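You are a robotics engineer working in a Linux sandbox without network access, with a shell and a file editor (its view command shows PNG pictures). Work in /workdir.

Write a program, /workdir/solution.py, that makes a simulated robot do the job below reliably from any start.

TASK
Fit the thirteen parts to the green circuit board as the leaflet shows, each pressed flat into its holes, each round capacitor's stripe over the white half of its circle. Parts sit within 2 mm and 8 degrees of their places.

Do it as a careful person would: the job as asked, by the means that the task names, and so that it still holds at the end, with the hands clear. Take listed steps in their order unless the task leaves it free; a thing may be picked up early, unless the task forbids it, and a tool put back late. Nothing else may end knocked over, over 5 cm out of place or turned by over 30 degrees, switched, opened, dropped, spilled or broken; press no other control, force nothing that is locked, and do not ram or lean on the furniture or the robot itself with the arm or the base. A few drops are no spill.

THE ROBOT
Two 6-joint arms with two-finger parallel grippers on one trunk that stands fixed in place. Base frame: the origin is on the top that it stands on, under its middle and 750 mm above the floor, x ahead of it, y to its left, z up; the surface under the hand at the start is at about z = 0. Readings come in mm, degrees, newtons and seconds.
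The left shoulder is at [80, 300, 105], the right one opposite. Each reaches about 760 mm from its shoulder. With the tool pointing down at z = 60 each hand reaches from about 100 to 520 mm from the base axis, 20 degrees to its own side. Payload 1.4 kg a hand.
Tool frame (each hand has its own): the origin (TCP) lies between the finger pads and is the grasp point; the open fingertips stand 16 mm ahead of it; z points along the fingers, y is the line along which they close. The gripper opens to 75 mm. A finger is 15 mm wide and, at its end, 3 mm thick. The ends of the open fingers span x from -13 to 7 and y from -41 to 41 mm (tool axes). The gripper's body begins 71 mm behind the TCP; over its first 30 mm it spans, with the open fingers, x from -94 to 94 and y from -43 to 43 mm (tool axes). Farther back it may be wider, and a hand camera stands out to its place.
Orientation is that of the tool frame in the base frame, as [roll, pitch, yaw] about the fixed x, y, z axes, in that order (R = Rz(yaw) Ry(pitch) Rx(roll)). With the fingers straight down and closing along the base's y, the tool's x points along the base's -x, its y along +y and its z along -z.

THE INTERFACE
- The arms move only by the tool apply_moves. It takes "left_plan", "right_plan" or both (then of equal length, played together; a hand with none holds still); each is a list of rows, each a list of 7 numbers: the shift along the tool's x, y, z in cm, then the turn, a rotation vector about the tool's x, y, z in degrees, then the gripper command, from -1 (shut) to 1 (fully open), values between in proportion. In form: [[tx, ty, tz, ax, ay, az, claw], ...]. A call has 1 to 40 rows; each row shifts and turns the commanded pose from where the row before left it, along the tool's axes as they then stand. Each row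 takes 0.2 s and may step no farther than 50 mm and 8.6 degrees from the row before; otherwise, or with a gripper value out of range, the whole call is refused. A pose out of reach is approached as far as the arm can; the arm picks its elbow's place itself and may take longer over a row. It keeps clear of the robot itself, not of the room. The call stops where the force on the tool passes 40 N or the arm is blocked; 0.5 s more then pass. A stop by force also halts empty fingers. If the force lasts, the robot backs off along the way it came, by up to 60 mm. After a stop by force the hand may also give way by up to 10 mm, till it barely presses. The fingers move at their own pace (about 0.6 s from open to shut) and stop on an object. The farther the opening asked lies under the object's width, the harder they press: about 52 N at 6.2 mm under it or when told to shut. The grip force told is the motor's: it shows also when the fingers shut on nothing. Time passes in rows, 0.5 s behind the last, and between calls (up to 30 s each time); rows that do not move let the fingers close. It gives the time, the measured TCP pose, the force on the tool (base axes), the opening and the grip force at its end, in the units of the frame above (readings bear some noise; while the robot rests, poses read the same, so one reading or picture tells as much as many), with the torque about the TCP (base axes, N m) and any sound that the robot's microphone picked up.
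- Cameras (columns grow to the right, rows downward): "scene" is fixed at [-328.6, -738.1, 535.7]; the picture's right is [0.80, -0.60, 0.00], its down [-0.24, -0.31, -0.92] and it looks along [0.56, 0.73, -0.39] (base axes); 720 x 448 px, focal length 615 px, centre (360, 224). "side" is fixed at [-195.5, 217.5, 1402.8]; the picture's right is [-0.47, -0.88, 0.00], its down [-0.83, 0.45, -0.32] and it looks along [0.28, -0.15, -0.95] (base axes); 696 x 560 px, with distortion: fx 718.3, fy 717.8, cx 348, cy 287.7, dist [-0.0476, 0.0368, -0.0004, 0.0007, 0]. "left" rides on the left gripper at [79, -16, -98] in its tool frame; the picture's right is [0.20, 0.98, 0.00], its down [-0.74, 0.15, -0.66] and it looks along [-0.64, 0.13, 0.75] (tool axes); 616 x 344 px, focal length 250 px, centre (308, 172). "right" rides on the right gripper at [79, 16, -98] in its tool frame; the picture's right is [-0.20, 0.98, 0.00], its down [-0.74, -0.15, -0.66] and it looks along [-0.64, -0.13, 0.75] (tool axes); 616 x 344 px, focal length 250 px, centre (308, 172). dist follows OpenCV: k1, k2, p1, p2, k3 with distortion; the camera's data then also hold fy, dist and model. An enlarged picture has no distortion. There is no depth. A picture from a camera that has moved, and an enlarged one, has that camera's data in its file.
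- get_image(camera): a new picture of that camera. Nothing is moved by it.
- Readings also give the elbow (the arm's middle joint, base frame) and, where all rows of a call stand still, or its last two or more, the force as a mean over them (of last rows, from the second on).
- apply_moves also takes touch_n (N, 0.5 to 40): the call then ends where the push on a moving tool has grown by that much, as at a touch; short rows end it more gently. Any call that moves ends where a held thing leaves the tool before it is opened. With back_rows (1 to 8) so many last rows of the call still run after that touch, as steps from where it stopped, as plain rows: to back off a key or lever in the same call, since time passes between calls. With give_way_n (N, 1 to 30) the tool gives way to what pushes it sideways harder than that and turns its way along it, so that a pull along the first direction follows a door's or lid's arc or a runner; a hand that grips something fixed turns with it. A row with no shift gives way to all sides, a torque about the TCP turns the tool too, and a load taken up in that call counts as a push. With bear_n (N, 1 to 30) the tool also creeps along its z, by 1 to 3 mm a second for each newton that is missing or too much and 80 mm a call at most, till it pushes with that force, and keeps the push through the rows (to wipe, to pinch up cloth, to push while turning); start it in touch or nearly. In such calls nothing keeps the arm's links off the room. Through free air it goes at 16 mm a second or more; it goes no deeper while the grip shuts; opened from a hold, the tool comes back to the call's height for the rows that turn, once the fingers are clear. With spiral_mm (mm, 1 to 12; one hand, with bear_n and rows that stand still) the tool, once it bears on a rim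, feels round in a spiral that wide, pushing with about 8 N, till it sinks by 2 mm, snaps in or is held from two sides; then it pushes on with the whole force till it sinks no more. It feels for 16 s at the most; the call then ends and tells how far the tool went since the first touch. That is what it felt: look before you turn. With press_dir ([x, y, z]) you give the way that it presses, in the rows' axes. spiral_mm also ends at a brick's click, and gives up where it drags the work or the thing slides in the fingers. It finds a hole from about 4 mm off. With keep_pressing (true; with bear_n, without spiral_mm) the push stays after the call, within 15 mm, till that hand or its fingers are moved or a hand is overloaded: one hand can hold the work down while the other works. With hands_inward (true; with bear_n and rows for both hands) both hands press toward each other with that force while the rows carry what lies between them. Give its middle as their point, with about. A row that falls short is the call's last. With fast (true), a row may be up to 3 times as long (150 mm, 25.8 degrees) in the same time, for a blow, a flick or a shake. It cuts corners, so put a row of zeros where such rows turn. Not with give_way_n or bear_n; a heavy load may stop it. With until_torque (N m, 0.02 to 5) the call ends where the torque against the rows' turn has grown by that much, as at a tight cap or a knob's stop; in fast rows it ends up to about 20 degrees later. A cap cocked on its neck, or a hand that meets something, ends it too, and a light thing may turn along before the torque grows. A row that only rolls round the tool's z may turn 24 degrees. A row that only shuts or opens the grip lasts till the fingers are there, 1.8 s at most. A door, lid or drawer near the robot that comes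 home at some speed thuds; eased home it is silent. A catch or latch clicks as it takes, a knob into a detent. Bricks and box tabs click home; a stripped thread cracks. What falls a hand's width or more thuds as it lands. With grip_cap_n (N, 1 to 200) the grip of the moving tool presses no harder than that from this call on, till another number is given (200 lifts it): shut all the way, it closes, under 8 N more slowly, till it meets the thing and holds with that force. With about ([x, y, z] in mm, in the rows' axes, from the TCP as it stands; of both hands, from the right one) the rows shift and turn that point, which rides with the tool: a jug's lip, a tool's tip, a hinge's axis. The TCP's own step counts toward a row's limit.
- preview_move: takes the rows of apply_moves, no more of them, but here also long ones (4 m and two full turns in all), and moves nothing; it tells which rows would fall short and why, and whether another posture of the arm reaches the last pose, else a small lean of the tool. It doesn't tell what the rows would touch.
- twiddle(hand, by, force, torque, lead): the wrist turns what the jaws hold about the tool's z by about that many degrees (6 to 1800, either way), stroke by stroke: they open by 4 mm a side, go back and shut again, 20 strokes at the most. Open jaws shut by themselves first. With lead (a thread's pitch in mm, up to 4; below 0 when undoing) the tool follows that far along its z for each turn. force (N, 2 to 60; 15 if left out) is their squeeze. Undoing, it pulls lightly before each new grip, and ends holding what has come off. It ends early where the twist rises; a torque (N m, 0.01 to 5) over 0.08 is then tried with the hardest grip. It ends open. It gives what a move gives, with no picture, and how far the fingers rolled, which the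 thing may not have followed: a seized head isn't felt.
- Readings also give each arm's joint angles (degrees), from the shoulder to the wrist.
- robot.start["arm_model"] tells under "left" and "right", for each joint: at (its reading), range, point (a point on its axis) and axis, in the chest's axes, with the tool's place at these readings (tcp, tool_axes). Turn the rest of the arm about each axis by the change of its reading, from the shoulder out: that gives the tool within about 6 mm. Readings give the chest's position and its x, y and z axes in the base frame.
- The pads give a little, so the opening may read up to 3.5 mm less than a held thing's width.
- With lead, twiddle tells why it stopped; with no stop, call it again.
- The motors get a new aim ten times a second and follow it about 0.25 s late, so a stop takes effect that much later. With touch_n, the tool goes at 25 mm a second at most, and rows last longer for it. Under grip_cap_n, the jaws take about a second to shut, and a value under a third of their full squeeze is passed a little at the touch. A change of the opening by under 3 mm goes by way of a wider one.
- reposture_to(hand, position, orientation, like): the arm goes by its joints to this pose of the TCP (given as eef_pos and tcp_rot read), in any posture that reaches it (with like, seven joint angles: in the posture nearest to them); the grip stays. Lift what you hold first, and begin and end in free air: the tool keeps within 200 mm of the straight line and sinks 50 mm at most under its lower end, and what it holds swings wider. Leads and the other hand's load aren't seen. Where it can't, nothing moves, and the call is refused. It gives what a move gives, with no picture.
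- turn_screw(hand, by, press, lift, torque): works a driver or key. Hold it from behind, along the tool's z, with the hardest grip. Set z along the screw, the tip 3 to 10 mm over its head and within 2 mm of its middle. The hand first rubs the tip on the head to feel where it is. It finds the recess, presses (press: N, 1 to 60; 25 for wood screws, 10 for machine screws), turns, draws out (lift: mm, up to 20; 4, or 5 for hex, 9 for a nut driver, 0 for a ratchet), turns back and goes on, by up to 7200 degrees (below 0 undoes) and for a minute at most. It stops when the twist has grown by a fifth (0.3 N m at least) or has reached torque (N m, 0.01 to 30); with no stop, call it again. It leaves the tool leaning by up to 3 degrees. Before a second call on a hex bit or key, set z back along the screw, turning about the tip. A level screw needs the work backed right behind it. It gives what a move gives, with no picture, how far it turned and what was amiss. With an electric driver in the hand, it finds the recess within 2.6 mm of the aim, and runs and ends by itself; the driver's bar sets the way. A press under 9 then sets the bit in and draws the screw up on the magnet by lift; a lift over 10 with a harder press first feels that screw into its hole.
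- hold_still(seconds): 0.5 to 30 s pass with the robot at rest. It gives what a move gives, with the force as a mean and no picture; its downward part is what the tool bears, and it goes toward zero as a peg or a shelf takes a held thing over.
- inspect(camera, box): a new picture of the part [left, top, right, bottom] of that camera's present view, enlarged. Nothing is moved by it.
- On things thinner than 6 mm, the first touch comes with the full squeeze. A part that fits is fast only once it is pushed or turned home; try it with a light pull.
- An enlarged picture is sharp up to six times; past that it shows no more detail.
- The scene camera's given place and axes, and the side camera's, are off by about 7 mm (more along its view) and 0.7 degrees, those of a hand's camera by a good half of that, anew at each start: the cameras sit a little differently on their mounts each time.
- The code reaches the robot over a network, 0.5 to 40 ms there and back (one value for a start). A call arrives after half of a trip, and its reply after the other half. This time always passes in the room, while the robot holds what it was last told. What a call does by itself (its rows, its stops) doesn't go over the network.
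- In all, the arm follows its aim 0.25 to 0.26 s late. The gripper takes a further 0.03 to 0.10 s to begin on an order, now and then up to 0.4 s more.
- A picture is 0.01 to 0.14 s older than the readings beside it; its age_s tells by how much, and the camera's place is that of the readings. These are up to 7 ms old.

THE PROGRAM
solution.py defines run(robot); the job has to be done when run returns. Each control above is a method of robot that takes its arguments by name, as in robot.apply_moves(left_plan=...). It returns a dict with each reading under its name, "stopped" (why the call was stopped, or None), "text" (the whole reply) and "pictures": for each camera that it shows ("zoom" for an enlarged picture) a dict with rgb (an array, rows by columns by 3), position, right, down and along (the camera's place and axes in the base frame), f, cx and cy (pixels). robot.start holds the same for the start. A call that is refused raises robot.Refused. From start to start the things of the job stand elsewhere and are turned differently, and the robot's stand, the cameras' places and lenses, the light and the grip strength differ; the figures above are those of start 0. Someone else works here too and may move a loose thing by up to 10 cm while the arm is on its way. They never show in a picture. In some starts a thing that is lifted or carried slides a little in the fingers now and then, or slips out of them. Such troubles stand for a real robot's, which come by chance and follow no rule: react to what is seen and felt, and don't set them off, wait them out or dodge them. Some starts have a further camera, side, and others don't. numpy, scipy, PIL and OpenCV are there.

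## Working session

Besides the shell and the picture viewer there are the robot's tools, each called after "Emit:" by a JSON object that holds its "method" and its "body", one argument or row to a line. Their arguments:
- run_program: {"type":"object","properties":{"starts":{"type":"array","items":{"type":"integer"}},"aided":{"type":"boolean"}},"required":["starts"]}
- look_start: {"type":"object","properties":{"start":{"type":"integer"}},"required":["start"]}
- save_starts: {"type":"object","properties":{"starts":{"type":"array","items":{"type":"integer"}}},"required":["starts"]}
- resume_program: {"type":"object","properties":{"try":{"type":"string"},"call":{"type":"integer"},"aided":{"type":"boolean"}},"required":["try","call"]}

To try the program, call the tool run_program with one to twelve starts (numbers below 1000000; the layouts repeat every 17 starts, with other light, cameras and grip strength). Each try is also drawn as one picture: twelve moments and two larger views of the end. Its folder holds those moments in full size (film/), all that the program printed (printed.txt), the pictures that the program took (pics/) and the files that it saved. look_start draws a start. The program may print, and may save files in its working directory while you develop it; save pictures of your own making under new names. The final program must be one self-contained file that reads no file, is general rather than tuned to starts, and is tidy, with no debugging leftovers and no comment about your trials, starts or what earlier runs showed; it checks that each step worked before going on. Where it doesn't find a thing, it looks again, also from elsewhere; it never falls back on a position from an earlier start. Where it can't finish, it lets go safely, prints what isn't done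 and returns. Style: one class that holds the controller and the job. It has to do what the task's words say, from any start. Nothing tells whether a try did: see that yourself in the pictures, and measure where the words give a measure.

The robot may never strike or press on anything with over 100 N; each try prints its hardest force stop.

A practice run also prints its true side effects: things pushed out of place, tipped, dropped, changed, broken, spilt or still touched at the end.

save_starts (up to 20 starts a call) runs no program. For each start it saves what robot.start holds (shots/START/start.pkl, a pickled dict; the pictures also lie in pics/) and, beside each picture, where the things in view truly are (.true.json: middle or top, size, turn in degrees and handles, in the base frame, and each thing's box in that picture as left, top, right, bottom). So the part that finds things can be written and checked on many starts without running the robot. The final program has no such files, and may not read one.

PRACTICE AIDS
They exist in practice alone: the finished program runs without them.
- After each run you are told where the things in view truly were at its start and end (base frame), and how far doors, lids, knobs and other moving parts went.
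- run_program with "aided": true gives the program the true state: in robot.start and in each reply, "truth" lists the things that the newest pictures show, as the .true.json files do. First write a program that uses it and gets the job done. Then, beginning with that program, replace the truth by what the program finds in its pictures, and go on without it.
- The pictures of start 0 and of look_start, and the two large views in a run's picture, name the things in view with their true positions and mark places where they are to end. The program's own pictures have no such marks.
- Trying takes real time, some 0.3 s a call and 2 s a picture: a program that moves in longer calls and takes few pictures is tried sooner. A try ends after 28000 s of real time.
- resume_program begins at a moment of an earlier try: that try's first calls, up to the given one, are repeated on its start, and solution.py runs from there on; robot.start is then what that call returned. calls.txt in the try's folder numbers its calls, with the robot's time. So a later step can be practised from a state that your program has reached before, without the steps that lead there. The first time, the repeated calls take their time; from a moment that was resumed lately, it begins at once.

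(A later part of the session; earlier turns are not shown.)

```bash
cd /workdir && cat src/q_handle.py
```

```text
    # ------------------------------------------------------------ watching a part

    def view_of(self, hand, part, P, margin=12.0):
        model = part.kind.model
        return self.look(hand, carry(P, [model.middle])[0], 2 * (model.radius + margin))

    def regard(self, hand, part, P, covariance, search):
        """A part's pose as a hand's camera shows it, some mm at most from where it should be."""
        view = self.screen(self.view_of(hand, part, P, 8 + search), part, fixtures=True)
        fit = follow_part(part.kind, view, P, covariance, search)
        if not convincing(fit):
            raise Missing(f"the {part.kind.name} is not where it was")
        return fit.pose

    def regard_held(self, hand, part, depth=0.2, view=None):
        """Find how a part lies in the fingers. Its distance from the camera is known to a depth already."""
        kind = part.kind
        view = view or self.view_of(hand, part, self.tool(hand) @ part.grip)
        P = view.tool @ squared(kind, part.grip)
        ray = unit(carry(P, [kind.model.middle])[0] - view.camera[:3, 3])
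        fits = []
        for loose in (1.0, 3.5):
            covariance = doubts(view.tool, np.full(3, 2.0 * loose), (1.5, 5 * loose, 1.5))
            covariance[:3, :3] += (depth ** 2 - 4) * loose ** 2 * np.outer(ray, ray)
            covariance[3:, 3:] += 50 * kind.round * np.outer(P[:3, 2], P[:3, 2])
            fits.append(follow_part(kind, view, P, covariance, 3 * loose))
            if convincing(fits[0], 0.62):
                break
        fit = best_fit(fits)
        if not convincing(fit):
            raise Trouble(f"the {kind.name} doesn't show in the {hand} hand")
        found = fit.pose @ unrolled(kind, fit.pose, P) if part.shown else fit.pose
        part.grip = inv(view.tool) @ found
        return found

    def regard_board(self, view, guesses):
        """The board's pose as a close view shows it, near one of some guesses."""
        fits = []
        for stages in (WIDE, FAR + WIDE):
            for guess in guesses:
                prior = belief(guess, doubts(guess, (2.5, 2.5, 2.5), (0.3, 0.3, 0.4)))
                fits += filter(None, [refine(self.print_model, guess, [view], stages + FINE, prior)])
                if fits and fits[-1].support > 0.6:
                    return fits[-1].pose
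        fit = max(fits, key=lambda fit: fit.support, default=None)
        if not fit or fit.support < 0.45:
            raise Trouble("the board's print doesn't show")
        return fit.pose

    def regard_both(self, hand, part, board, slot=None):
        """See the held part, which may be in a slot, and the board at once: their poses and the camera's place."""
        view = self.look(hand, carry(self.tool(hand) @ part.grip, [[0, 0, 4]])[0], 95)
        P = self.regard_held(hand, part, view=view)
        view.screens.append((P, part.kind.model.body))
        guesses = [board] if slot is None else [board, shift((P - board @ slot)[:3, 3] * (1, 1, 0)) @ board]
        return self.regard_board(self.screen(view), guesses), P, view.camera[:3, 3]

    def present(self, hand, part):
        """Show a held part's pins to the other hand's camera, to learn how it is turned."""
        kind, other = part.kind, OTHER[hand]
        self.rest(other)
        T, q = self.middle_stances(hand)
        P = T @ part.grip
        away = (P[:, :3, 2] * unit((BASE_X + 60, SIDE[other] * BASE_Y, 330) - P[:, :3, 3])).sum(1)
        k = np.argmin(4 * away + np.abs(q - self.true_joints(hand)).max(1) / 100 + np.abs(P[:, 2, 3] - 150) / 150 + self.ill_fame(hand, T))
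        self.goals.append((hand, T[k]))
        self.travel(hand, q[k])
        views = [self.view_of(hand, part, self.tool(hand) @ part.grip)]
        P = self.regard_held(hand, part, view=views[0])
        self.width[other] = OPEN
        q, eyes = self.viewpoints(other, carry(P, kind.tips), 150, 260, (30, 60), 12000, axes=P[:3, :3] @ TOOL_DOWN)
        if not len(q):
            raise NoWay(f"the {other} camera can't get at the {kind.name}")
        self.travel(other, q[np.argmin(np.linalg.norm(eyes - P[:3, 3], axis=1) + np.abs(q - REST).max(1))])
        views.append(self.view_of(other, part, P, 18))
        views[1].doubt = 2.5
        maps = [cue_maps(view, carry(P, [kind.model.middle])[0], kind.model.radius + 10) for view in views]
        fit = find_pose(kind, views, maps, [P])
        if fit and kind.round:
            fit = settle_roll(kind, fit, views, maps)
        if not convincing(fit):
            raise Trouble(f"the {kind.name} doesn't show to the {other} camera")
        part.grip = part.grip @ shift(kind.centre) @ pose((inv(P) @ fit.pose)[:3, :3]) @ shift(-kind.centre)
        part.shown = True

    # ------------------------------------------------------------ taking and letting go

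    def lay(self, part, P):
        part.pose, part.block = P, part_block(part.kind, P)

    def holder(self, part):
        return next((hand for hand in HANDS if self.held[hand] is part), None)

    def is_between_fingers(self, hand, kind, grip):
        return abs(self.opening(hand) + 1.2 - grasp_width(kind, inv(grip))) < 3.6

    def check_hold(self, hand):
        """Note where a part has left the fingers, if it has."""
        part = self.held[hand]
        if part and not self.is_between_fingers(hand, part.kind, part.grip):
            self.held[hand] = None
            if not self.holder(part):
                self.lay(part, self.tool(hand) @ part.grip)
                part.sure = False
            self.set_fingers(hand, self.width[hand] + 6)
            raise Trouble(f"the {part.kind.name} has left the {hand} fingers")

    def grasp(self, hand, part, P):
        """Shut the fingers on a part that is at P."""
        grip, width = squared(part.kind, inv(self.tool(hand)) @ P), self.width[hand]
        try:
            self.set_fingers(hand, 0.0)
            if not self.is_between_fingers(hand, part.kind, grip):
                raise Missing(f"the {hand} fingers missed the {part.kind.name}")
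        except Trouble:
            self.set_fingers(hand, width)
            raise
        self.held[hand], self.width[hand] = part, self.opening(hand)
        part.grip, part.block, part.shown, part.strikes = grip, None, False, 0

    def let_go(self, hand, extra):
        """Stop pushing, and open the fingers by so much more than the held part's width."""
        self.follow(hand, [self.joints(hand)])
        self.held[hand] = None
        self.set_fingers(hand, self.width[hand] + 1.2 + extra)

    def rise(self, hand, height):
        """Go straight up, or as much that way as the arm can."""
        T = self.tool(hand)
        inward = unit(((BASE_X, SIDE[hand] * BASE_Y, 0) - T[:3, 3]) * (1, 1, 0))
        goals = pose(None, [share * height * (UP + slant * inward) for slant in (0, 0.3, -0.3, 0.8) for share in (1, 0.7)]) @ T
        self.glide(hand, goals[np.argmax(np.minimum(self.solve(hand, goals)[1], 0))], 9.0)

    def pick(self, part, plan):
        hand, kind = plan.hand, part.kind
        self.rest(OTHER[hand])
        self.width[hand] = plan.opening
        T = part.pose @ plan.grasp
        back = self.lift_for(hand, T)
        self.approach(hand, self.hover_for(hand, T, back), T)
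        covariance = doubts(np.eye(4), (3, 3, 1), (2, 2, 4))
        covariance[3:, 3:] += 100 * kind.round * np.outer(part.pose[:3, 2], part.pose[:3, 2])
        P = self.regard(hand, part, part.pose, covariance, 8)
        T = P @ unrolled(kind, P, part.pose) @ plan.grasp
        self.lay(part, P)
        self.dock(hand, self.hover_for(hand, T, back), T, (2.0, 1.3, 1.2))
        self.grasp(hand, part, P)
        part.handovers, pops = 0, self.heard["pop"]
        for height in (30, 55):
            self.rise(hand, height)
            self.heard["pop"] = pops
            self.check_hold(hand)
            if distance(self.tool(hand), T) > 10:
                return self.regard_held(hand, part, 1.2)
        self.let_go(hand, 7)
        self.lay(part, P)
        raise Missing(f"the {kind.name} is stuck")

    def drag(self, part, plan):
        """Shove a part along the bench; stop where it catches on something."""
        hand, dip = plan.hand, shift(0, 0, -plan.dip)
        self.rest(OTHER[hand])
        self.width[hand] = 0.0
        hover = self.hover_for(hand, plan.start, self.lift_for(hand, plan.start))
        self.approach(hand, hover, plan.start)
        self.failures.append((hand, plan.start))
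        self.dock(hand, hover, plan.start, (2.5, 2.5, 2.0))
        part.sure = False
        self.glide(hand, dip @ plan.start)
        for T in blend(plan.start, plan.end, np.linspace(0, 1, int(distance(plan.start, plan.end) / 20) + 2)[1:]):
            self.glide(hand, dip @ T, 4.0)
            if distance(self.tool(hand), T) > 12:
                break
        self.lay(part, shift(plan.step + (self.tool(hand) - plan.end)[:3, 3] * (1, 1, 0)) @ part.pose)
        self.glide(hand, shift(4 * UP - 4 * unit(plan.step)) @ self.tool(hand))
        self.rise(hand, 40)

    def hand_over(self, giver, part, plan):
        taker, kind = OTHER[giver], part.kind
        self.rest(taker)
        grip = part.grip
        self.goals.append((giver, self.tool_at(giver, plan.joints)))
        self.travel(giver, plan.joints)
        P = self.regard_held(giver, part)
        if distance(grip, part.grip) > 1.5 or angle_between(grip, part.grip) > 12:
            return
        self.width[taker] = float(grasp_width(kind, plan.taken)) + 12
        self.approach(taker, P @ plan.taken @ shift(0, 0, -48), P @ plan.taken)
        covariance = doubts(np.eye(4), (2.5, 2.5, 2.5), (1.5, 1.5, 1.5))
        seen = self.regard(taker, part, P, covariance, 9)
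        self.glide(taker, seen @ unrolled(kind, seen, P) @ plan.taken @ shift(0, 0, -22))
        seen = self.regard(taker, part, P, covariance, 9)
        T = seen @ unrolled(kind, seen, P) @ plan.taken
        self.dock(taker, self.hover_for(taker, T, -16 * T[:3, 2]), T, (1.2, 1.2, 1.2))
        self.grasp(taker, part, seen)
        self.let_go(giver, 12)
        self.glide(taker, self.tool(taker) @ shift(0, 0, -45), 8.0)
        part.handovers += 1
        self.check_hold(taker)
        self.regard_held(taker, part, 1.2)

    def put_down(self, hand, part, count=3000):
        """Lay a held part on a free spot of the bench, as near to a resting pose as the grip allows."""
        kind = part.kind
        spots = self.rng.uniform((100, -450, 0), (420, 450, 0), (count, 3))
        R = axis_rot(2, self.rng.uniform(0, 360, count)) @ TOOL_DOWN @ axis_rot(1, self.rng.uniform(-40, 40, count))
        T = pose(R, spots - R @ carry(part.grip, [kind.centre])[0])
        part_low = carry(T @ part.grip, np.r_[kind.body, kind.tips])[..., 2].min(1)
        low = np.minimum(part_low, carry(T, finger_skin(round(self.width[hand]))[:, :3])[..., 2].min(1) - 1)
        T[:, 2, 3] -= low
        P = T @ part.grip
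        tilt = np.degrees(np.arccos(np.clip(P[:, 2, :3] @ kind.rests[:, 2, :3].T, -1, 1))).min(1)
        cost = self.spot_cost(part, spots) + tilt / 10 + (part_low - low) / 4 + np.abs(spots[:, 1]) / 120
        cost += self.pose_cost(hand, part, shift(0, 0, 3) @ T, np.full(count, self.width[hand] + 12))
        cost[floor_heights(self.fixtures, spots) > 0] = np.inf
        k = np.argmin(cost)
        if not np.isfinite(cost[k]):
            raise Trouble(f"no free spot for the {kind.name}")
        self.rest(OTHER[hand])
        self.approach(hand, shift(0, 0, 35) @ T[k], T[k])
        self.glide(hand, shift(0, 0, -2) @ T[k], 6.0)
        self.let_go(hand, 12)
        self.lay(part, P[k])
        part.sure = False
        self.rise(hand, 45)

    # ------------------------------------------------------------ fitting a held part

    def line_up(self, hand, part, seat, bias):
        """Poise the pins so that the shoulder alone can lower them into their holes.

        Joints stick and slip on small moves, so the hand comes in anew until it lands well. Gives the shoulder's way to go.
        """
        kind = part.kind
        q = self.solve(hand, seat @ shift(0, 0, PIN_LENGTH) @ inv(part.grip))[0]

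        def tips(q):
            return carry(inv(seat) @ self.tool_at(hand, q) @ part.grip, kind.tips)

        sink = (tips(q) - tips(q + SHOULDER))[:, 2].mean()
        poised = self.tool_at(hand, q - SHOULDER * 4.5 / sink)
        hover = self.hover_for(hand, poised, 9 * UP)
        for attempt in range(12):
            self.glide(hand, hover)
            self.glide(hand, poised, 5.0, bias)
            way = tips(self.true_joints(hand))[:, 2].min() / sink
            landing = tips(self.true_joints(hand) + SHOULDER * way)
            if np.linalg.norm((landing - kind.tips)[:, :2], axis=1).max() < 0.45 + 0.06 * attempt:
                break
            bias[:] = np.clip(bias + max(0.7 - 0.1 * attempt, 0.35) * self.joint_miss(hand, poised), -1.5, 1.5)
        return way + 2.0 / sink

    def press(self, hand, part, seat, force):
        """Lead the joints so that they push a held part down with a force once it is at its seat."""
        q = self.solve(hand, seat @ inv(part.grip))[0]
        lead = push_leads(hand, q, part.grip[:3, 3], -force * UP)
        goal = self.motor_joints(hand, q, -lead) + lead
        self.follow(hand, np.linspace(self.aimed_joints(hand), goal, 5)[[1, 2, 3, 4, 4]])

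    def push_home(self, hand, part, board, slot, snaps):
        """Press harder and harder while the pins are seen to go in; True if the part snaps home or looks it."""
        for force in PUSHES:
            self.press(hand, part, board @ slot, force)
            if self.heard["snap"] > snaps:
                if force > PUSHES[0]:
                    return True
                continue
            seen, P, eye = self.regard_both(hand, part, board, slot)
            state = seating(part.kind, seen @ slot, P, eye)
            if not (state.entered if force == PUSHES[0] else state.deep):
                break
            if force == PUSHES[-1] and state.home:
                return True
        part.grip = inv(self.tool(hand)) @ shift(state.to_surface) @ self.tool(hand) @ part.grip
        return False

    def insert(self, hand, part):
        kind = part.kind
        slot = part.slot @ kind.symmetries[np.argmin(self.slot_costs(hand, part, inv(part.grip)[None]))]
        self.rest(OTHER[hand])
        T = self.board @ slot @ inv(part.grip)
        self.approach(hand, shift(0, 0, 45) @ T, T)
        board = self.regard_both(hand, part, self.board)[0]
        bias = np.zeros(6)
        for attempt in range(8):
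            self.resume(hand, after=40)
            self.glide(hand, board @ slot @ shift(0, 0, 16) @ inv(part.grip), 7.0)
            self.check_hold(hand)
            board = self.regard_both(hand, part, board)[0]
            doubt = shift(*self.rng.normal(size=2) * 0.4 * (attempt > 3), 0)
            way = self.line_up(hand, part, board @ slot @ doubt, bias)
            start, snaps = self.aimed_joints(hand), self.heard["snap"]
            way += (self.joints(hand) - start + friction_lag(hand, start)) @ SHOULDER
            self.follow(hand, start + SHOULDER * np.linspace(0, way, 5)[1:, None])
            if self.push_home(hand, part, board, slot, snaps):
                return self.release(hand, part, slot, self.heard["snap"] > snaps)
            self.follow(hand, [self.joints(hand)])
            self.rise(hand, 14)
        self.rise(hand, 25)
        part.shown = False
        raise Trouble(f"the {kind.name} did not go into its holes")

    def release(self, hand, part, slot, snapped):
        """Let go of a part that sits in its holes, and get clear of it."""
        T, width = self.tool(hand), self.width[hand] + 6
        spare = skin_gaps(T[None], width, [p.block for p in self.parts if p.block])[0]
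        self.let_go(hand, 5 + np.clip(2 * (spare - 2), 0, 6))
        self.lay(part, self.board @ slot)
        part.seat, part.snapped, part.fitted, part.sure = slot, snapped, True, False
        self.goals = []
        self.rise(hand, 12 + carry(part.pose, part.kind.body)[:, 2].max() - carry(T, [[0, 0, TIP]])[0, 2])

    def measure(self, part):
        """How a part stands against its place on the board, as seen from two sides; None if it doesn't show there."""
        kind, seat = part.kind, self.board @ part.seat
        middle = carry(seat, [kind.model.middle])[0]
        views = self.two_views(middle, 100)
        for view in views:
            fingers = view.screens
            back = self.board @ inv(self.regard_board(self.screen(view), [self.board]))
            view.camera, view.screens, view.doubt = back @ view.camera, [(back @ T, pack) for T, pack in fingers], 0.15
        maps = [cue_maps(self.screen(view, part), middle, kind.model.radius + 8) for view in views]
        prior, slides = belief(seat, doubts(seat, (2, 2, 3), (5, 5, 8))), np.zeros((len(views), 2))
        fit = best_fit(polish(kind.model, seat @ shift(0, 0, lift), views, maps, stages + FINE, prior, slides)
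                       for lift, stages in ((0, FINE[:1]), (0, WIDE), (PIN_LENGTH, WIDE)))
        if fit and kind.striped:
            fit = settle_roll(kind, fit, views, maps)
        if not convincing(fit):
            return None
        return inv(seat) @ fit.pose @ (np.eye(4) if kind.striped else unrolled(kind, fit.pose, seat))

    def verify(self, part):
        """Count a part as loose again unless one of two looks shows it flat and straight in its place."""
        findings = []
        for _ in range(2):
            found = self.measure(part)
            if found is not None:
                findings.append(found)
                if sits_well(found):
                    part.sure = True
                    return
        part.sure = bool(findings) or part.snapped
        if findings or not part.snapped:
            part.fitted = False
            self.lay(part, self.board @ part.seat @ findings[-1] if findings else part.pose)
            raise Trouble(f"the {part.kind.name} doesn't sit well")
```

```bash
cd /workdir && cat src/p_plan.py src/r_job.py
```

```text
    # ------------------------------------------------------------ choosing grasps

    def ill_fame(self, hand, T):
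        """A cost for tool poses near those at which a hand has failed."""
        return sum(4 * ramp(distance(T, P), 25, 3) * ramp(angle_between(T, P), 40, 5) for by, P in self.failures if by == hand)

    def pose_cost(self, hand, part, T, widths):
        """How awkward tool poses are for a hand that comes down to them with these openings."""
        q, room = self.solve(hand, T)
        cost = 2 * shortfall(np.minimum(room, self.solve(hand, shift(0, 0, 35) @ T)[1]), 3, 14) + 5 * (1 + T[:, 2, 2])
        cost += self.ill_fame(hand, T)
        k = np.flatnonzero(np.isfinite(cost))
        if len(k):
            spot = T[k, :3, 3].mean(0)
            blocks = [b for b in self.blocks(part) if gaps(np.r_[spot, 0.0][None], [b], 150.0) < 150]
            cost[k] += 0.5 * shortfall(skin_gaps(T[k], widths[k], blocks), 0.3, 1.2)
            k = np.flatnonzero(np.isfinite(cost))
            cost[k] += 3 * shortfall(skin_gaps(shift(0, 0, 4) @ T[k], widths[k], blocks), 0.8, 4.5)
            k = np.flatnonzero(np.isfinite(cost))
        if len(k):
            balls = arm_balls(hand, self.arm[hand].foot, q[k], np.r_[hand_balls(hand), finger_balls(35)])
            cost[k] += 2 * shortfall(self.room_around(balls[:, :-14], self.blocks(part), self.body(OTHER[hand], REST)), 4, 20)
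            cost[k] += 4 * shortfall(gaps(balls[:, 3:], self.guard), -18, 12)
        return cost

    def pick_grasps(self, hand, part, P):
        """The grasps by which a hand can take a part that lies at P, their costs and their openings."""
        G = grasps(part.kind, P, 45)
        G = G[(carry(P @ G, [[TIP_MIDDLE, 0, TIP]])[:, 0, 2] > 0) & (self.solve(hand, P @ G)[1] > 3)]
        cost = hold_cost(part.kind, G)
        G, cost = G[np.isfinite(cost)], cost[np.isfinite(cost)]
        widths = grasp_width(part.kind, G)
        wide, narrow = (self.pose_cost(hand, part, P @ G, widths + extra) + extra_cost for extra, extra_cost in ((14, 0), (7, 1)))
        return Record(poses=G, cost=cost + np.minimum(wide, narrow), openings=widths + np.where(wide <= narrow, 14, 7))

    def slot_costs(self, hand, part, G):
        """For each way round that a part may sit in its place, how awkward grasps are there."""
        costs = []
        for way in part.kind.symmetries:
            T = self.board @ part.slot @ way @ G
            lean = 4 * shortfall(-T[:, 2, 2], np.cos(np.radians(36)), np.cos(np.radians(12)))
            costs.append(lean + self.pose_cost(hand, part, T, grasp_width(part.kind, G) + 5))
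        return np.array(costs)

    def slot_grasps(self, hand, part):
        """A choice of the grasps with which a hand can fit a part, and their costs."""
        G = grasps(part.kind, np.eye(4), 31)
        G = G[(np.abs(G[:, 2, 1]) < 0.01) & (carry(G, [[TIP_MIDDLE, 0, TIP]])[:, 0, 2] > 3)]
        cost = 1.5 * hold_cost(part.kind, G)
        G, cost = G[np.isfinite(cost)], cost[np.isfinite(cost)]
        cost += self.slot_costs(hand, part, G).min(0)
        k = np.argsort(cost)[:min(400, np.isfinite(cost).sum())]
        return G[k], cost[k]

    def pair_cost(self, giver, kind, given, taken):
        """How tight it is for the other hand to take a part by these grasps while the giver holds it by one."""
        D, cost = inv(given) @ taken, np.zeros(len(taken))
        own, widths = grasp_width(kind, given), grasp_width(kind, taken)
        for width in np.unique(widths):
            k, least = np.flatnonzero(widths == width), np.full(len(taken), np.inf)
            for open_own, open_other, back in ((0, 0, 0), (0, 12, 0), (12, 0, 0), (0, 12, 14), (12, 0, 14)):
                if len(k):
                    fingers, bodies = hand_gaps(giver, own + open_own, OTHER[giver], width + open_other, D[k] @ shift(0, 0, -back))
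                    least[k] = np.minimum(least[k], np.minimum(fingers, bodies / 4))
                    k = k[least[k] > 0.8]
            cost[widths == width] = 5 * shortfall(least[widths == width], 0.8, 4.0)
        return cost

    def stance(self, hand, q):
        return arm_balls(hand, self.arm[hand].foot, q, np.r_[finger_balls(40), hand_balls(hand)])

    def air_blocks(self):
        return self.fixed + self.guard + self.walls + [block(np.eye(4), 2000, 2000, (0, 40))]

    def middle_stances(self, hand):
        """Free tool poses of a hand in the air between the arms, and their joint angles."""
        if hand not in self.stances:
            T = pose(Rotation.random(60000, random_state=0).as_matrix(), self.rng.uniform((170, -190, 80), (330, 190, 260), (60000, 3)))
            q, room = self.solve(hand, T)
            T, q = T[room > 8], q[room > 8]
            free = self.room_around(self.stance(hand, q), self.air_blocks(), self.body(OTHER[hand], REST)) > 22
            self.stances[hand] = T[free], q[free]
        return self.stances[hand]

    def meeting(self, giver, D):
        """The giver's joint angles at which the other hand best reaches the pose D in the giver's tool frame, or None."""
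        taker = OTHER[giver]
        T, q = self.middle_stances(giver)
        other, room = self.solve(taker, T @ D)
        T, q, other, room = T[room > 8], q[room > 8], other[room > 8], room[room > 8]
        if not len(T):
            return None
        room = np.minimum(room, self.solve(taker, T @ D @ shift(0, 0, -50))[1])
        one, two = self.stance(giver, q), self.stance(taker, other)
        apart = np.minimum(self.room_around(two, self.air_blocks(), one[:, :LINKS]), ball_gaps(one, two[:, :LINKS]) - 20)
        over_board = (np.abs(carry(inv(self.board), T[:, :3, 3])[:, :2]) < np.add(BOARD_HALF, 25)).all(1)
        cost = shortfall(room, 6, 22) + shortfall(apart, 6, 30) + T[:, 2, 3] / 150 + 0.3 * over_board
        cost += self.ill_fame(giver, T)
        return q[np.argmin(cost)] if np.isfinite(cost.min()) else None

    def plan_handover(self, giver, part, given, given_cost):
        """The best pair of one of the giver's grasps and a grasp with which the other hand can fit the part, or None."""
        taken, taken_cost = self.slot_grasps(OTHER[giver], part)
        if not (len(taken) and len(given)):
            return None
        costs, unpaired = taken_cost + given_cost[:, None], np.ones(len(given), bool)
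        for _ in range(len(given) + 25):
            a, b = np.unravel_index(np.argmin(costs + 0.3 * unpaired[:, None]), costs.shape)
            if not np.isfinite(costs[a, b]):
                break
            if unpaired[a]:
                costs[a] += self.pair_cost(giver, part.kind, given[a], taken)
                unpaired[a] = False
                continue
            joints = self.meeting(giver, inv(given[a]) @ taken[b])
            if joints is not None:
                return Record(cost=costs[a, b] + 2, given=a, taken=taken[b], joints=joints)
            costs[np.ix_(angle_between(given, given[a]) < 5, angle_between(taken, taken[b]) < 5)] = np.inf
        return None

    def plan_pick(self, part, P):
        """The best way to take a part that lies at P: to fit it at once, to hand it over, or only to move it."""
        options = {hand: self.pick_grasps(hand, part, P) for hand in HANDS}
        options = {hand: option for hand, option in options.items() if np.isfinite(option.cost).any()}
        plans = []

        def offer(hand, k, cost):
            plans.append(Record(cost=cost, hand=hand, grasp=options[hand].poses[k], opening=options[hand].openings[k]))

        for hand, option in options.items():
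            k = np.argsort(option.cost)[:1500]
            direct = option.cost[k] + self.slot_costs(hand, part, option.poses[k]).min(0)
            offer(hand, k[np.argmin(direct)], direct.min())
            offer(hand, k[0], option.cost[k[0]] + DETOUR)
        for hand, option in options.items():
            if min(plan.cost for plan in plans) > option.cost.min() + 3:
                k = varied(option.poses, option.cost, 70)
                handover = self.plan_handover(hand, part, option.poses[k], option.cost[k])
                if handover:
                    offer(hand, k[handover.given], handover.cost)
        return min(plans, key=lambda plan: plan.cost, default=None)

    def spot_cost(self, part, spots):
        """How awkward it would be to take a part from some spots on the bench."""
        around = [b for b in self.blocks(part) + self.guard if b.pose[2, 3] + b.half[2] > 3]
        room = gaps(np.c_[spots[:, :2], np.tile([8.0, 0.0], (len(spots), 1))][:, None], around, 90.0) - part.kind.model.radius
        reach = np.hypot(spots[:, 0] - BASE_X, np.abs(spots[:, 1]) - BASE_Y)
        return 8 * ramp(room, 55, -10) ** 2 + 12 * ramp(reach, 380, 620) + 3 * ramp(reach, 190, 110)

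    def plan_drag(self, part, count=1500):
        """The best way to shove a part to a better spot with shut fingertips, from behind it or pressing on it, or None."""
        points = carry(part.pose, np.r_[part.kind.body, part.kind.tips])
        centre, floor, top = carry(part.pose, [part.kind.centre])[0], points[:, 2].min(), points[:, 2].max()
        points[:, 2] = np.maximum(points[:, 2], floor + 4)
        ways = (self.board[:3, :3] @ axis_rot(2, np.arange(0, 360, 10)))[:, :, 0]
        steps = ways[:, None] * np.arange(0, 101, 10)[:, None]
        around = [b for b in self.blocks(part) if b.pose[2, 3] + b.half[2] > floor + 4]
        free = gaps(np.pad(points + steps[:, :, None], ((0, 0),) * 3 + ((0, 1),)), around)
        open_way = np.logical_and.accumulate(free >= min(free[0, 0] - 0.8, 2.0), axis=1)
        costs = self.spot_cost(part, (centre + steps).reshape(-1, 3)).reshape(free.shape) + np.linalg.norm(steps, axis=-1) / 60
        costs = np.where(open_way, costs, np.inf)[:, 2:]
        k = np.flatnonzero(np.isfinite(costs.min(1)))
        if not len(k):
            return None
        k = k[self.rng.integers(len(k), size=count)]
        behind = ((centre - points) @ ways[k].T).max(0) + self.rng.uniform(4, 30, count)
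        on_top = self.rng.random(count) < 0.25
        behind[on_top] = 0
        tips = np.c_[centre[:2] - ways[k, :2] * behind[:, None], np.where(on_top, top + 3, floor + self.rng.uniform(3, 8, count))]
        leans, yaws = (axis_rot(2, self.rng.uniform(0, 360, count)) for _ in range(2))
        R = rot(leans[:, :, 0] * self.rng.uniform(0, 55, (count, 1))) @ yaws @ TOOL_DOWN
        T, step = pose(R, tips) @ shift(-TIP_MIDDLE, 0, -TIP), steps[k, 2 + costs[k].argmin(1)]
        ends = pose(None, step + ways[k] * np.maximum(behind - part.kind.size.max() / 2, 0)[:, None]) @ T
        base = costs[k].min(1) + behind / 12 + 4 * on_top + shortfall(skin_gaps(T, 0, [part.block]) + 2 * on_top, 2.0, 3.5)
        plans, shut = [], np.zeros(count)
        for hand in HANDS:
            cost = base + (self.pose_cost(hand, part, T, shut) + self.pose_cost(hand, part, ends, shut)) / 2
            best = np.argmin(cost)
            plans.append(Record(cost=cost[best], hand=hand, start=T[best], end=ends[best], step=step[best], dip=9.0 * on_top[best]))
        return min((plan for plan in plans if np.isfinite(plan.cost)), key=lambda plan: plan.cost, default=None)

    # ------------------------------------------------------------ the job

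    def take(self, part):
        """Pick a loose part up, or shove it to where that is easier."""
        plan = self.plan_pick(part, part.pose)
        on_board = covered(self.fixtures[2], part.pose[:3, 3])
        shove = None if on_board or (plan and plan.cost < HOPELESS) else self.plan_drag(part)
        if shove:
            self.drag(part, shove)
        elif plan:
            self.pick(part, plan)
        else:
            raise Missing(f"no hand can take the {part.kind.name}")

    def bring(self, hand, part):
        """Take a held part one step on toward its place."""
        grasp = inv(part.grip)[None]
        direct = self.slot_costs(hand, part, grasp).min() + hold_cost(part.kind, grasp)[0].clip(0, 5)
        handover = self.plan_handover(hand, part, grasp, np.zeros(1)) if direct > 4 and part.handovers < 2 else None
        if part.strikes > 3:
            self.put_down(hand, part)
        elif handover and handover.cost + 2 * part.handovers < direct:
            self.hand_over(hand, part, handover)
        elif not np.isfinite(direct):
            self.put_down(hand, part)
        elif not part.shown and (part.kind.round or part.strikes >= 1):
            self.present(hand, part)
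        else:
            self.insert(hand, part)

    def find_again(self, part):
        self.forget(part)
        spot = carry(part.pose, [part.kind.centre])[0]
        fit = self.examine(spot, [part.kind], 8.0)
        if fit:
            self.take_in(fit)
        else:
            self.survey(spot)
            self.comb_board(spot, 90)

    def advance(self, part):
        hand = self.holder(part)
        if hand:
            self.bring(hand, part)
        elif part.fitted:
            self.verify(part)
        elif part.sure:
            self.take(part)
        else:
            self.find_again(part)

    def recover(self):
        """After a step went wrong: see what the hands still hold, and get them clear."""
        self.failures += self.goals
        for hand in sorted(HANDS, key=lambda hand: bool(self.held[hand])):
            with suppress(Trouble):
                self.check_hold(hand)
            with suppress(Trouble):
                if not self.held[hand] and distance(self.tool(hand), self.tool(OTHER[hand])) < 60:
                    self.glide(hand, self.tool(hand) @ shift(0, 0, -35))
                elif self.height(hand, self.true_joints(hand)) < CRUISE - 10:
                    self.rise(hand, 40)

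    def occupant(self, slot):
        return next((part for part in self.parts if part.fitted and distance(part.slot, slot) < 1), None)

    def fit_step(self, name, slot):
        """Fit one part of a kind to a place and see that it sits there; False if that fails again and again."""
        self.failures, patience = [], 60.0
        while patience > 0:
            self.goals, part = [], self.occupant(slot)
            if part and part.sure:
                return True
            loose = (part for part in self.parts if part.kind.name == name and not part.fitted)
            part = part or min(loose, key=lambda part: (not self.holder(part), distance(part.pose, self.board @ slot)), default=None)
            patience -= 1 if part else 15
            try:
                if part:
                    part.slot = slot
                    self.advance(part)
                else:
                    self.survey()
                    if patience < 40:
                        self.comb_board(self.board[:3, 3], np.inf)
            except Trouble as trouble:
                self.report(trouble)
                if part and self.holder(part):
                    part.strikes += 0.4 if isinstance(trouble, NoWay) else 1
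                elif part and isinstance(trouble, Missing):
                    part.sure = False
                self.recover()
        return False

    def report(self, trouble):
        print(f"{self.reply['time_s']:.0f} s: {trouble}")

    def persist(self, action, *arguments):
        """Do something, with up to two more tries; False if none works."""
        for _ in range(3):
            self.goals = []
            try:
                action(*arguments)
                return True
            except Trouble as trouble:
                self.report(trouble)
                self.recover()
        return False

    def prepare(self):
        self.find_board()
        for hand in HANDS:
            self.calibrate(hand)
            self.white[hand] = grey_tint(self.look(hand).rgb)
        self.fixtures = fixture_blocks(self.board)

    def empty_hands(self):
        for hand in HANDS:
            if self.held[hand]:
                self.put_down(hand, self.held[hand])

    def work(self):
        steps = [(name, shift(u, v, 0)) for name, u, v in STEPS]
        if self.persist(self.withdraw) and self.persist(self.prepare):
            for count in range(1, len(steps) + 1):
                pops = self.heard["pop"]
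                self.fit_step(*steps[count - 1])
                self.persist(self.empty_hands)
                if self.heard["pop"] > pops:
                    for name, slot in (step for step in steps[:count - 1] if self.occupant(step[1])):
                        self.occupant(slot).sure = self.occupant(slot).snapped = False
                        self.fit_step(name, slot)
        for hand in HANDS:
            self.persist(self.rest, hand)
        undone = [name for name, slot in steps if not self.occupant(slot)]
        print("Not fitted: " + ", ".join(undone) if undone else "All parts are fitted.")


def run(robot):
    BoardFitter(robot).work()
```

```bash
cd /workdir && cut -c1-220 runs/025_start35/log.txt | grep -v "fit \[" | head -150
```

```text
  trail call 130 right [-0.62 -0.4  -1.58  2.86 -0.19 -0.9 ] q [  33.45  -58.12  165.34    8.2    58.32 -108.96]
[142 145s cpu 7] ========= inlet
[142 145s cpu 7] survey None
[196 209s cpu 7] scanned 16
[202 216s cpu 12] examine [ 408. -260.    0.] black heat sink [ 410. -250.    6.] up [-0.    1.    0.01] sup 0.60 col 0.90 score 407 lead 40.0
[210 229s cpu 13] examine [153. 106.   0.] transformer [156. 111.  17.] up [-0.    0.01  1.  ] sup 0.55 col 0.86 score 432 lead 73.5
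[216 235s cpu 14] examine [171. -14.   0.] small capacitor [164. -11.   6.] up [-0.03 -1.   -0.  ] sup 0.65 col 0.60 score 147 lead 60.5
[222 244s cpu 15] examine [378.  79.   0.] silver heat sink [380.  75.   7.] up [-0. -1. -0.] sup 0.52 col 0.29 score 202 lead 115.3
[229 252s cpu 16] examine [369. -41.   0.] terminal [368. -45.   4.] up [-1.    0.01 -0.02] sup 0.55 col 0.88 score 118 lead 7.5
[237 268s cpu 18] examine [ 327. -107.    0.] small capacitor [ 325. -108.    5.] up [-0.05 -1.   -0.01] sup 0.56 col 0.41 score 97 lead 25.4
[243 273s cpu 19] examine [114.  -8.   0.] small capacitor [114.  -8.   6.] up [-0.09 -1.    0.  ] sup 0.74 col 0.45 score 154 lead 49.9
[249 280s cpu 20] examine [ 150. -215.    0.] coil [ 151. -212.    7.] up [ 0.29 -0.96 -0.02] sup 0.63 col 0.83 score 126 lead 21.3
[256 287s cpu 22] examine [ 243. -302.    0.] nothing 2
[262 294s cpu 23] examine [ 264. -302.    0.] nothing 2
[268 300s cpu 24] examine [ 330. -452.    0.] nothing 2
[274 306s cpu 26] examine [ 363. -455.    0.] film capacitor [ 356. -459.   20.] up [-1.   -0.03  0.  ] sup 0.39 col 0.94 score 123 lead 8.4
[282 317s cpu 26] examine [117. 160.   0.] varistor [125. 165.   3.] up [-1.    0.   -0.01] sup 0.74 col 0.71 score 182 lead 36.2
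[288 322s cpu 28] examine [135. 217.   0.] inlet [137. 218.   8.] up [0.33 0.   0.94] sup 0.57 col 0.84 score 211 lead 5.8
[294 330s cpu 29] examine [294. 259.   0.] film capacitor [297. 258.  19.] up [-1.    0.   -0.01] sup 0.66 col 0.87 score 214 lead 23.4
[301 337s cpu 30] examine [237. 442.   0.] choke [238. 441.  12.] up [-0. -0.  1.] sup 0.54 col 0.83 score 196 lead 195.0
[307 342s cpu 31] examine [345. 460.   0.] large capacitor [341. 455.  18.] up [-0.    0.01  1.  ] sup 0.66 col 0.27 score 209 lead 44.1
[316 352s cpu 32] examine [ 192. -293.    0.] nothing 2
[322 358s cpu 33] examine [ 285. -302.    0.] nothing 2
[328 364s cpu 34] examine [ 372. -293.    0.] nothing 2
[334 370s cpu 36] examine [210. -86.   0.] nothing 2
[340 376s cpu 37] examine [ 192. -140.    0.] nothing 2
[347 383s cpu 38] examine [ 333. -302.    0.] nothing 2
[355 394s cpu 40] examine [372. 196.   0.] nothing 2
[361 400s cpu 41] examine [372. 349.   0.] nothing 2
[361 400s cpu 41] surveyed, lacking [] oddments 3
   plan left cost 1.9 at [136. 218.  10.] up [0.33 0.   0.94] tip [-1.1  0.   4.5] lean 1 open 38
[361 400s cpu 41] pick
  ?? preview 362 left hand would fall short: row 18, 19, 20 (row 18: the arm would meet the robot's body; short by 5.0 mm and 2.0 degrees; no clear posture reaches the last pose from here of 22
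  ?? preview 363 left hand would fall short: row 17, 18, 19, 20 (row 17: the arm would meet the robot's body; short by 4.0 mm and 2.0 degrees; no clear posture reaches the last pose from  of 22
  ?? preview 364 left hand would fall short: row 19, 20, 21 (row 19: the arm would meet the robot's body; short by 7.0 mm and 3.0 degrees; no clear posture reaches the last pose from here of 23
  TROUBLE NoWay no free way for the left arm @ ['advance', 'take', 'take', 'pick', 'pick', 'approach', 'travel']
   plan left cost 5.4 at [136. 218.  10.] up [0.33 0.   0.94] tip [-9.6  0.   4.4] lean 1 open 38
[364 400s cpu 42] pick
  ?? preview 365 left hand would fall short: row 16, 17, 18, 19 (row 16: the arm would meet the robot's body; short by 6.0 mm and 3.0 degrees; no clear posture reaches the last pose from  of 21
  ?? preview 366 left hand would fall short: row 15, 16, 17, 18, 19 (row 15: the arm would meet the robot's body; short by 4.0 mm and 2.0 degrees; no clear posture reaches the last pose f of 21
  ?? preview 367 left hand would fall short: row 17, 18, 19 (row 17: the arm would meet the robot's body; short by 17.0 mm and 6.0 degrees; no clear posture reaches the last pose from her of 21
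  TROUBLE NoWay no free way for the left arm @ ['advance', 'take', 'take', 'pick', 'pick', 'approach', 'travel']
   plan left cost 7.7 at [136. 218.  10.] up [0.33 0.   0.94] tip [5.2 0.  2.3] lean 9 open 38
[367 400s cpu 43] pick
  ?? preview 368 left hand would fall short: row 20, 21, 22 (row 20: the arm would meet the robot's body; short by 7.0 mm and 3.0 degrees; no clear posture reaches the last pose from here of 24
  ?? preview 369 left hand would fall short: row 19, 20, 21 (row 19: the arm would meet the robot's body; short by 15.0 mm and 7.0 degrees; no clear posture reaches the last pose from her of 23
  ?? preview 370 left hand would fall short: row 18, 19, 20 (row 18: the arm would meet the robot's body; short by 15.0 mm and 7.0 degrees; no clear posture reaches the last pose from her of 22
  TROUBLE NoWay no free way for the left arm @ ['advance', 'take', 'take', 'pick', 'pick', 'approach', 'travel']
   plan right cost 9.7 at [136. 218.  10.] up [0.33 0.   0.94] tip [-0.  -6.4  6.7] lean 35 open 30
[370 400s cpu 43] pick
  ?? preview 373 right hand would fall short: row 28 (row 28: the arm would meet the robot's body; short by 24.0 mm and 3.0 degrees; no clear posture reaches the last pose from here; it d of 30
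  TROUBLE NoWay no free way for the right arm @ ['advance', 'take', 'take', 'pick', 'pick', 'approach', 'travel']
   plan left cost 10.8 at [136. 218.  10.] up [0.33 0.   0.94] tip [-4.  0.  2.] lean 19 open 38
[373 408s cpu 44] pick
  ?? preview 374 left hand would fall short: row 13, 14, 16 (row 13: the arm would meet the robot's body; short by 6.0 mm and 1.0 degrees; no clear posture reaches the last pose from here of 16
  ?? preview 375 left hand would fall short: row 13, 14, 16 (row 13: the arm would meet the robot's body; short by 6.0 mm and 1.0 degrees; no clear posture reaches the last pose from here of 16
  ?? preview 376 left hand would fall short: row 13, 14, 16 (row 13: the arm would meet the robot's body; short by 6.0 mm and 1.0 degrees; no clear posture reaches the last pose from here of 16
  TROUBLE NoWay no free way for the left arm @ ['advance', 'take', 'take', 'pick', 'pick', 'approach', 'travel']
   plan left cost 12.8 at [136. 218.  10.] up [0.33 0.   0.94] tip [5.1 0.  3.8] lean 1 open 38
[376 408s cpu 45] pick
  ?? call 381 ["left hand out of reach, approached as far as the arm can: row 3 (row 3: the arm would meet the robot's body; short by 4.0 mm and 1.0 degrees)"]
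  TROUBLE Trouble the left arm fell short @ ['advance', 'take', 'take', 'pick', 'pick', 'dock', 'dock', 'glide', 'glide', 'follow', 'follow']
   plan right cost 13.4 at [137. 217.  10.] up [0.35 0.   0.94] tip [-0.  -4.7  7.7] lean 36 open 30
[383 418s cpu 46] pick
  ?? preview 386 right hand would fall short: row 28 (row 28: the arm would meet the robot's body; short by 28.0 mm and 4.0 degrees; no clear posture reaches the last pose from here; it d of 30
  TROUBLE NoWay no free way for the right arm @ ['advance', 'take', 'take', 'pick', 'pick', 'approach', 'travel']
   plan left cost 15.1 at [137. 217.  10.] up [0.35 0.   0.94] tip [-4.  0.  8.] lean 21 open 38
[386 422s cpu 46] pick
  ?? preview 387 left hand would fall short: row 13, 14, 16 (row 13: the arm would meet the robot's body; short by 12.0 mm and 2.0 degrees; no clear posture reaches the last pose from her of 16
  ?? preview 388 left hand would fall short: row 13, 14, 16 (row 13: the arm would meet the robot's body; short by 12.0 mm and 2.0 degrees; no clear posture reaches the last pose from her of 16
  ?? preview 389 left hand would fall short: row 13, 14, 16 (row 13: the arm would meet the robot's body; short by 12.0 mm and 2.0 degrees; no clear posture reaches the last pose from her of 16
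  TROUBLE NoWay no free way for the left arm @ ['advance', 'take', 'take', 'pick', 'pick', 'approach', 'travel']
[389 422s cpu 46] FAILED inlet
[389 422s cpu 46] ========= large capacitor
   plan left cost 0.1 at [341. 455.  20.] up [-0.    0.01  1.  ] tip [ 0.  0. 12.] lean 0 open 39
[389 422s cpu 47] pick
       land [ 0.99  1.4   2.64 -0.51  0.18  0.25] room -5 F [0.4, -0.5, 2.0]
       land [-0.03  1.22 -0.13 -0.12 -0.    0.03] room -5 F [-0.1, -0.9, 1.7]
     grasp opening 23.5 of 25.0 force 59
[399 437s cpu 47] present left
     roll #405 [-0.2  -0.14  0.16] sup 0.65 col 0.57 slides [ 0.    0.   -1.68  1.19]
    PRESENTED turn [-0.07  0.05  0.11]
[405 448s cpu 48] insert left tip [-0.1  0.  12.6] z [-0.    0.01 -1.  ]
    line_up 5 bias [ 0.08 -0.29 -0.31  0.04 -0.33 -0.15]
  ?? call 424 ['heard: snap']
  !! call 424 heard snap
    press 5.0 kin [ 0.06 -0.21  0.19 -0.05  0.66  0.2 ] F [-0.4, -0.2, 5.7]
  trail call 426 left [ 0.23 -2.7  -2.77  4.27 -1.56  0.26] q [48.   20.82 97.01 63.7  89.04 25.79]
    press 14.0 kin [ 0.32 -0.94  0.08 -0.09  0.67 -0.05] F [0.5, 0.0, 15.5]
[429 481s cpu 48] measure
     roll #436 [-0. -0.  0.] sup 0.65 col 0.03 slides [-0.    0.02  0.01 -0.02]
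   MEASURED large capacitor [ 0.19 -0.04 -0.03  0.06 -0.16 -0.21]
[436 486s cpu 49] done large capacitor
[436 486s cpu 49] ========= silver heat sink
   plan left cost 6.5 at [382.  77.   7.] up [-0. -1. -0.] tip [ 0.  -1.5 17.8] lean 10 open 50
[436 486s cpu 49] pick
       land [-0.01  0.09 -1.22  0.03  0.74  0.53] room -2 F [1.2, -0.3, 3.8]
       land [ 0.75 -0.1  -0.5   0.11 -0.08 -0.21] room -2 F [0.8, 0.3, 2.4]
     grasp opening 34.7 of 36.0 force 58
[446 503s cpu 50] hand_over left cost 2.1 taken tip [ 1.8 -0.  14.6] z [-0.17  0.   -0.98]
       land [ 2.32 -4.28  0.47  0.4   0.73 -0.4 ] room -9 F [-1.8, -2.7, 0.1]
       land [ 1.44 -1.05  0.63  0.03  0.14  0.15] room -9 F [-2.2, -3.0, -0.2]
     grasp opening 12.9 of 14.0 force 59
[463 529s cpu 51] insert right tip [ 2.9 -0.3 13.2] z [-0.17 -0.01 -0.99]
    line_up 2 bias [-0.03 -0.29 -0.16  0.11  0.2  -0.19]
    press 5.0 kin [-1.66 -1.08 -0.61 -0.16  0.01 -0.17] F [0.9, 1.0, 3.6]
     seat: off [-1.44  0.03 -0.32] turn [-0.31 -0.04  0.22] ray [-0.63  0.12 -0.77] axis at h 1.4 stray 0.2 t -2.2 entered
  ?? call 480 ['heard: snap']
  !! call 480 heard snap
  trail call 480 right [ 0.05 -3.82 -3.32  1.07  0.42 -0.13] q [ 54.59  40.38  66.5   70.27  83.02 -33.07]
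    press 14.0 kin [-0.96 -0.55 -1.71 -0.35 -0.23  0.33] F [1.8, 2.7, 15.7]
[483 554s cpu 51] measure
   MEASURED silver heat sink [-0.    0.18 -0.23  0.2   0.09  0.16]
[490 560s cpu 52] done silver heat sink
[490 560s cpu 52] ========= black heat sink
   plan right cost 8.8 at [ 408. -251.    7.] up [-0.    1.    0.01] tip [ 0.   2.1 26.5] lean 30 open 50
[490 560s cpu 52] pick
       land [ 1.64 -0.19  0.46  0.44  0.16  0.13] room -0 F [0.5, -0.8, 0.7]
     grasp opening 34.7 of 36.0 force 59
[498 574s cpu 53] hand_over right cost 5.4 taken tip [-4.4  0.  18.1] z [ 0.17  0.   -0.98]
       land [ 2.85 -1.95  1.2   0.62  0.6   0.37] room -8 F [-1.0, 2.1, 1.6]
       land [ 1.79 -0.08 -0.18  0.33  0.62  0.4 ] room -7 F [-1.5, 0.8, 2.7]
       land [ 1.04 -0.09 -0.3  -0.06  0.09 -0.23] room -7 F [-2.4, 0.8, 3.0]
     grasp opening 12.9 of 14.0 force 59
[517 603s cpu 55] insert left tip [-4.5 -0.4 19.3] z [ 0.14 -0.01 -0.99]
    line_up 2 bias [-0.05 -0.08 -0.23 -0.13 -0.23 -0.09]
    press 5.0 kin [-0.26 -1.57  1.99 -0.04  0.25  0.2 ] F [-0.8, 0.0, 6.4]
     seat: off [-0.83 -0.67  2.79] turn [-0.05  0.27  0.49] ray [ 0.63  0.09 -0.77] axis at h 1.7 stray 0.5 t 1.4 entered
  trail call 534 left [ 0.07 -4.18 -3.13  1.29  0.5   0.43] q [ 53.87  34.18  73.96  66.48  83.09 -38.17]
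    press 14.0 kin [-0.53 -1.34  1.84 -0.14  0.31  0.28] F [1.0, -1.1, 15.2]
     seat: off [-0.85 -0.69  2.68] turn [-0.07  0.27  0.43] ray [ 0.63  0.09 -0.77] axis at h 1.5 stray 0.6 t 1.5 entered
  trail call 536 left [ 0.18 -6.93 -4.26  1.49  0.81  0.53] q [ 53.97  34.17  74.54  66.26  83.12 -38.09]
    press 23.0 kin [-1.48 -3.26 -0.44 -0.29  0.61  0.18] F [-0.4, 1.0, 25.1]
     board moved [-0.89 -2.46 -2.38 -0.25  0.46 -0.18]
     seat: off [-0.74 -0.71  2.64] turn [-0.07  0.06  0.38] ray [ 0.63  0.09 -0.77] axis at h 1.6 stray 0.6 t 1.3 entered
    line_up 8 bias [-0.05 -0.38 -0.06 -0.25 -0.31 -0.25]
  ?? call 558 ['heard: snap']
  !! call 558 heard snap
    press 5.0 kin [-0.23  0.1  -0.2   0.12  0.6   0.24] F [1.8, -0.8, 6.3]
  trail call 560 left [ 0.06 -3.98 -2.85  1.28  0.83  0.3 ] q [ 54.11  35.84  72.25  67.33  83.51 -37.89]
    press 14.0 kin [-0.44  0.13 -0.49  0.11  0.41  0.15] F [1.0, 0.4, 15.3]
[563 655s cpu 56] measure
   MEASURED black heat sink [-0.17  0.71 -0.17  0.72  0.59  0.63]
[570 660s cpu 57] done black heat sink
[572 665s cpu 57] end rss 220
```

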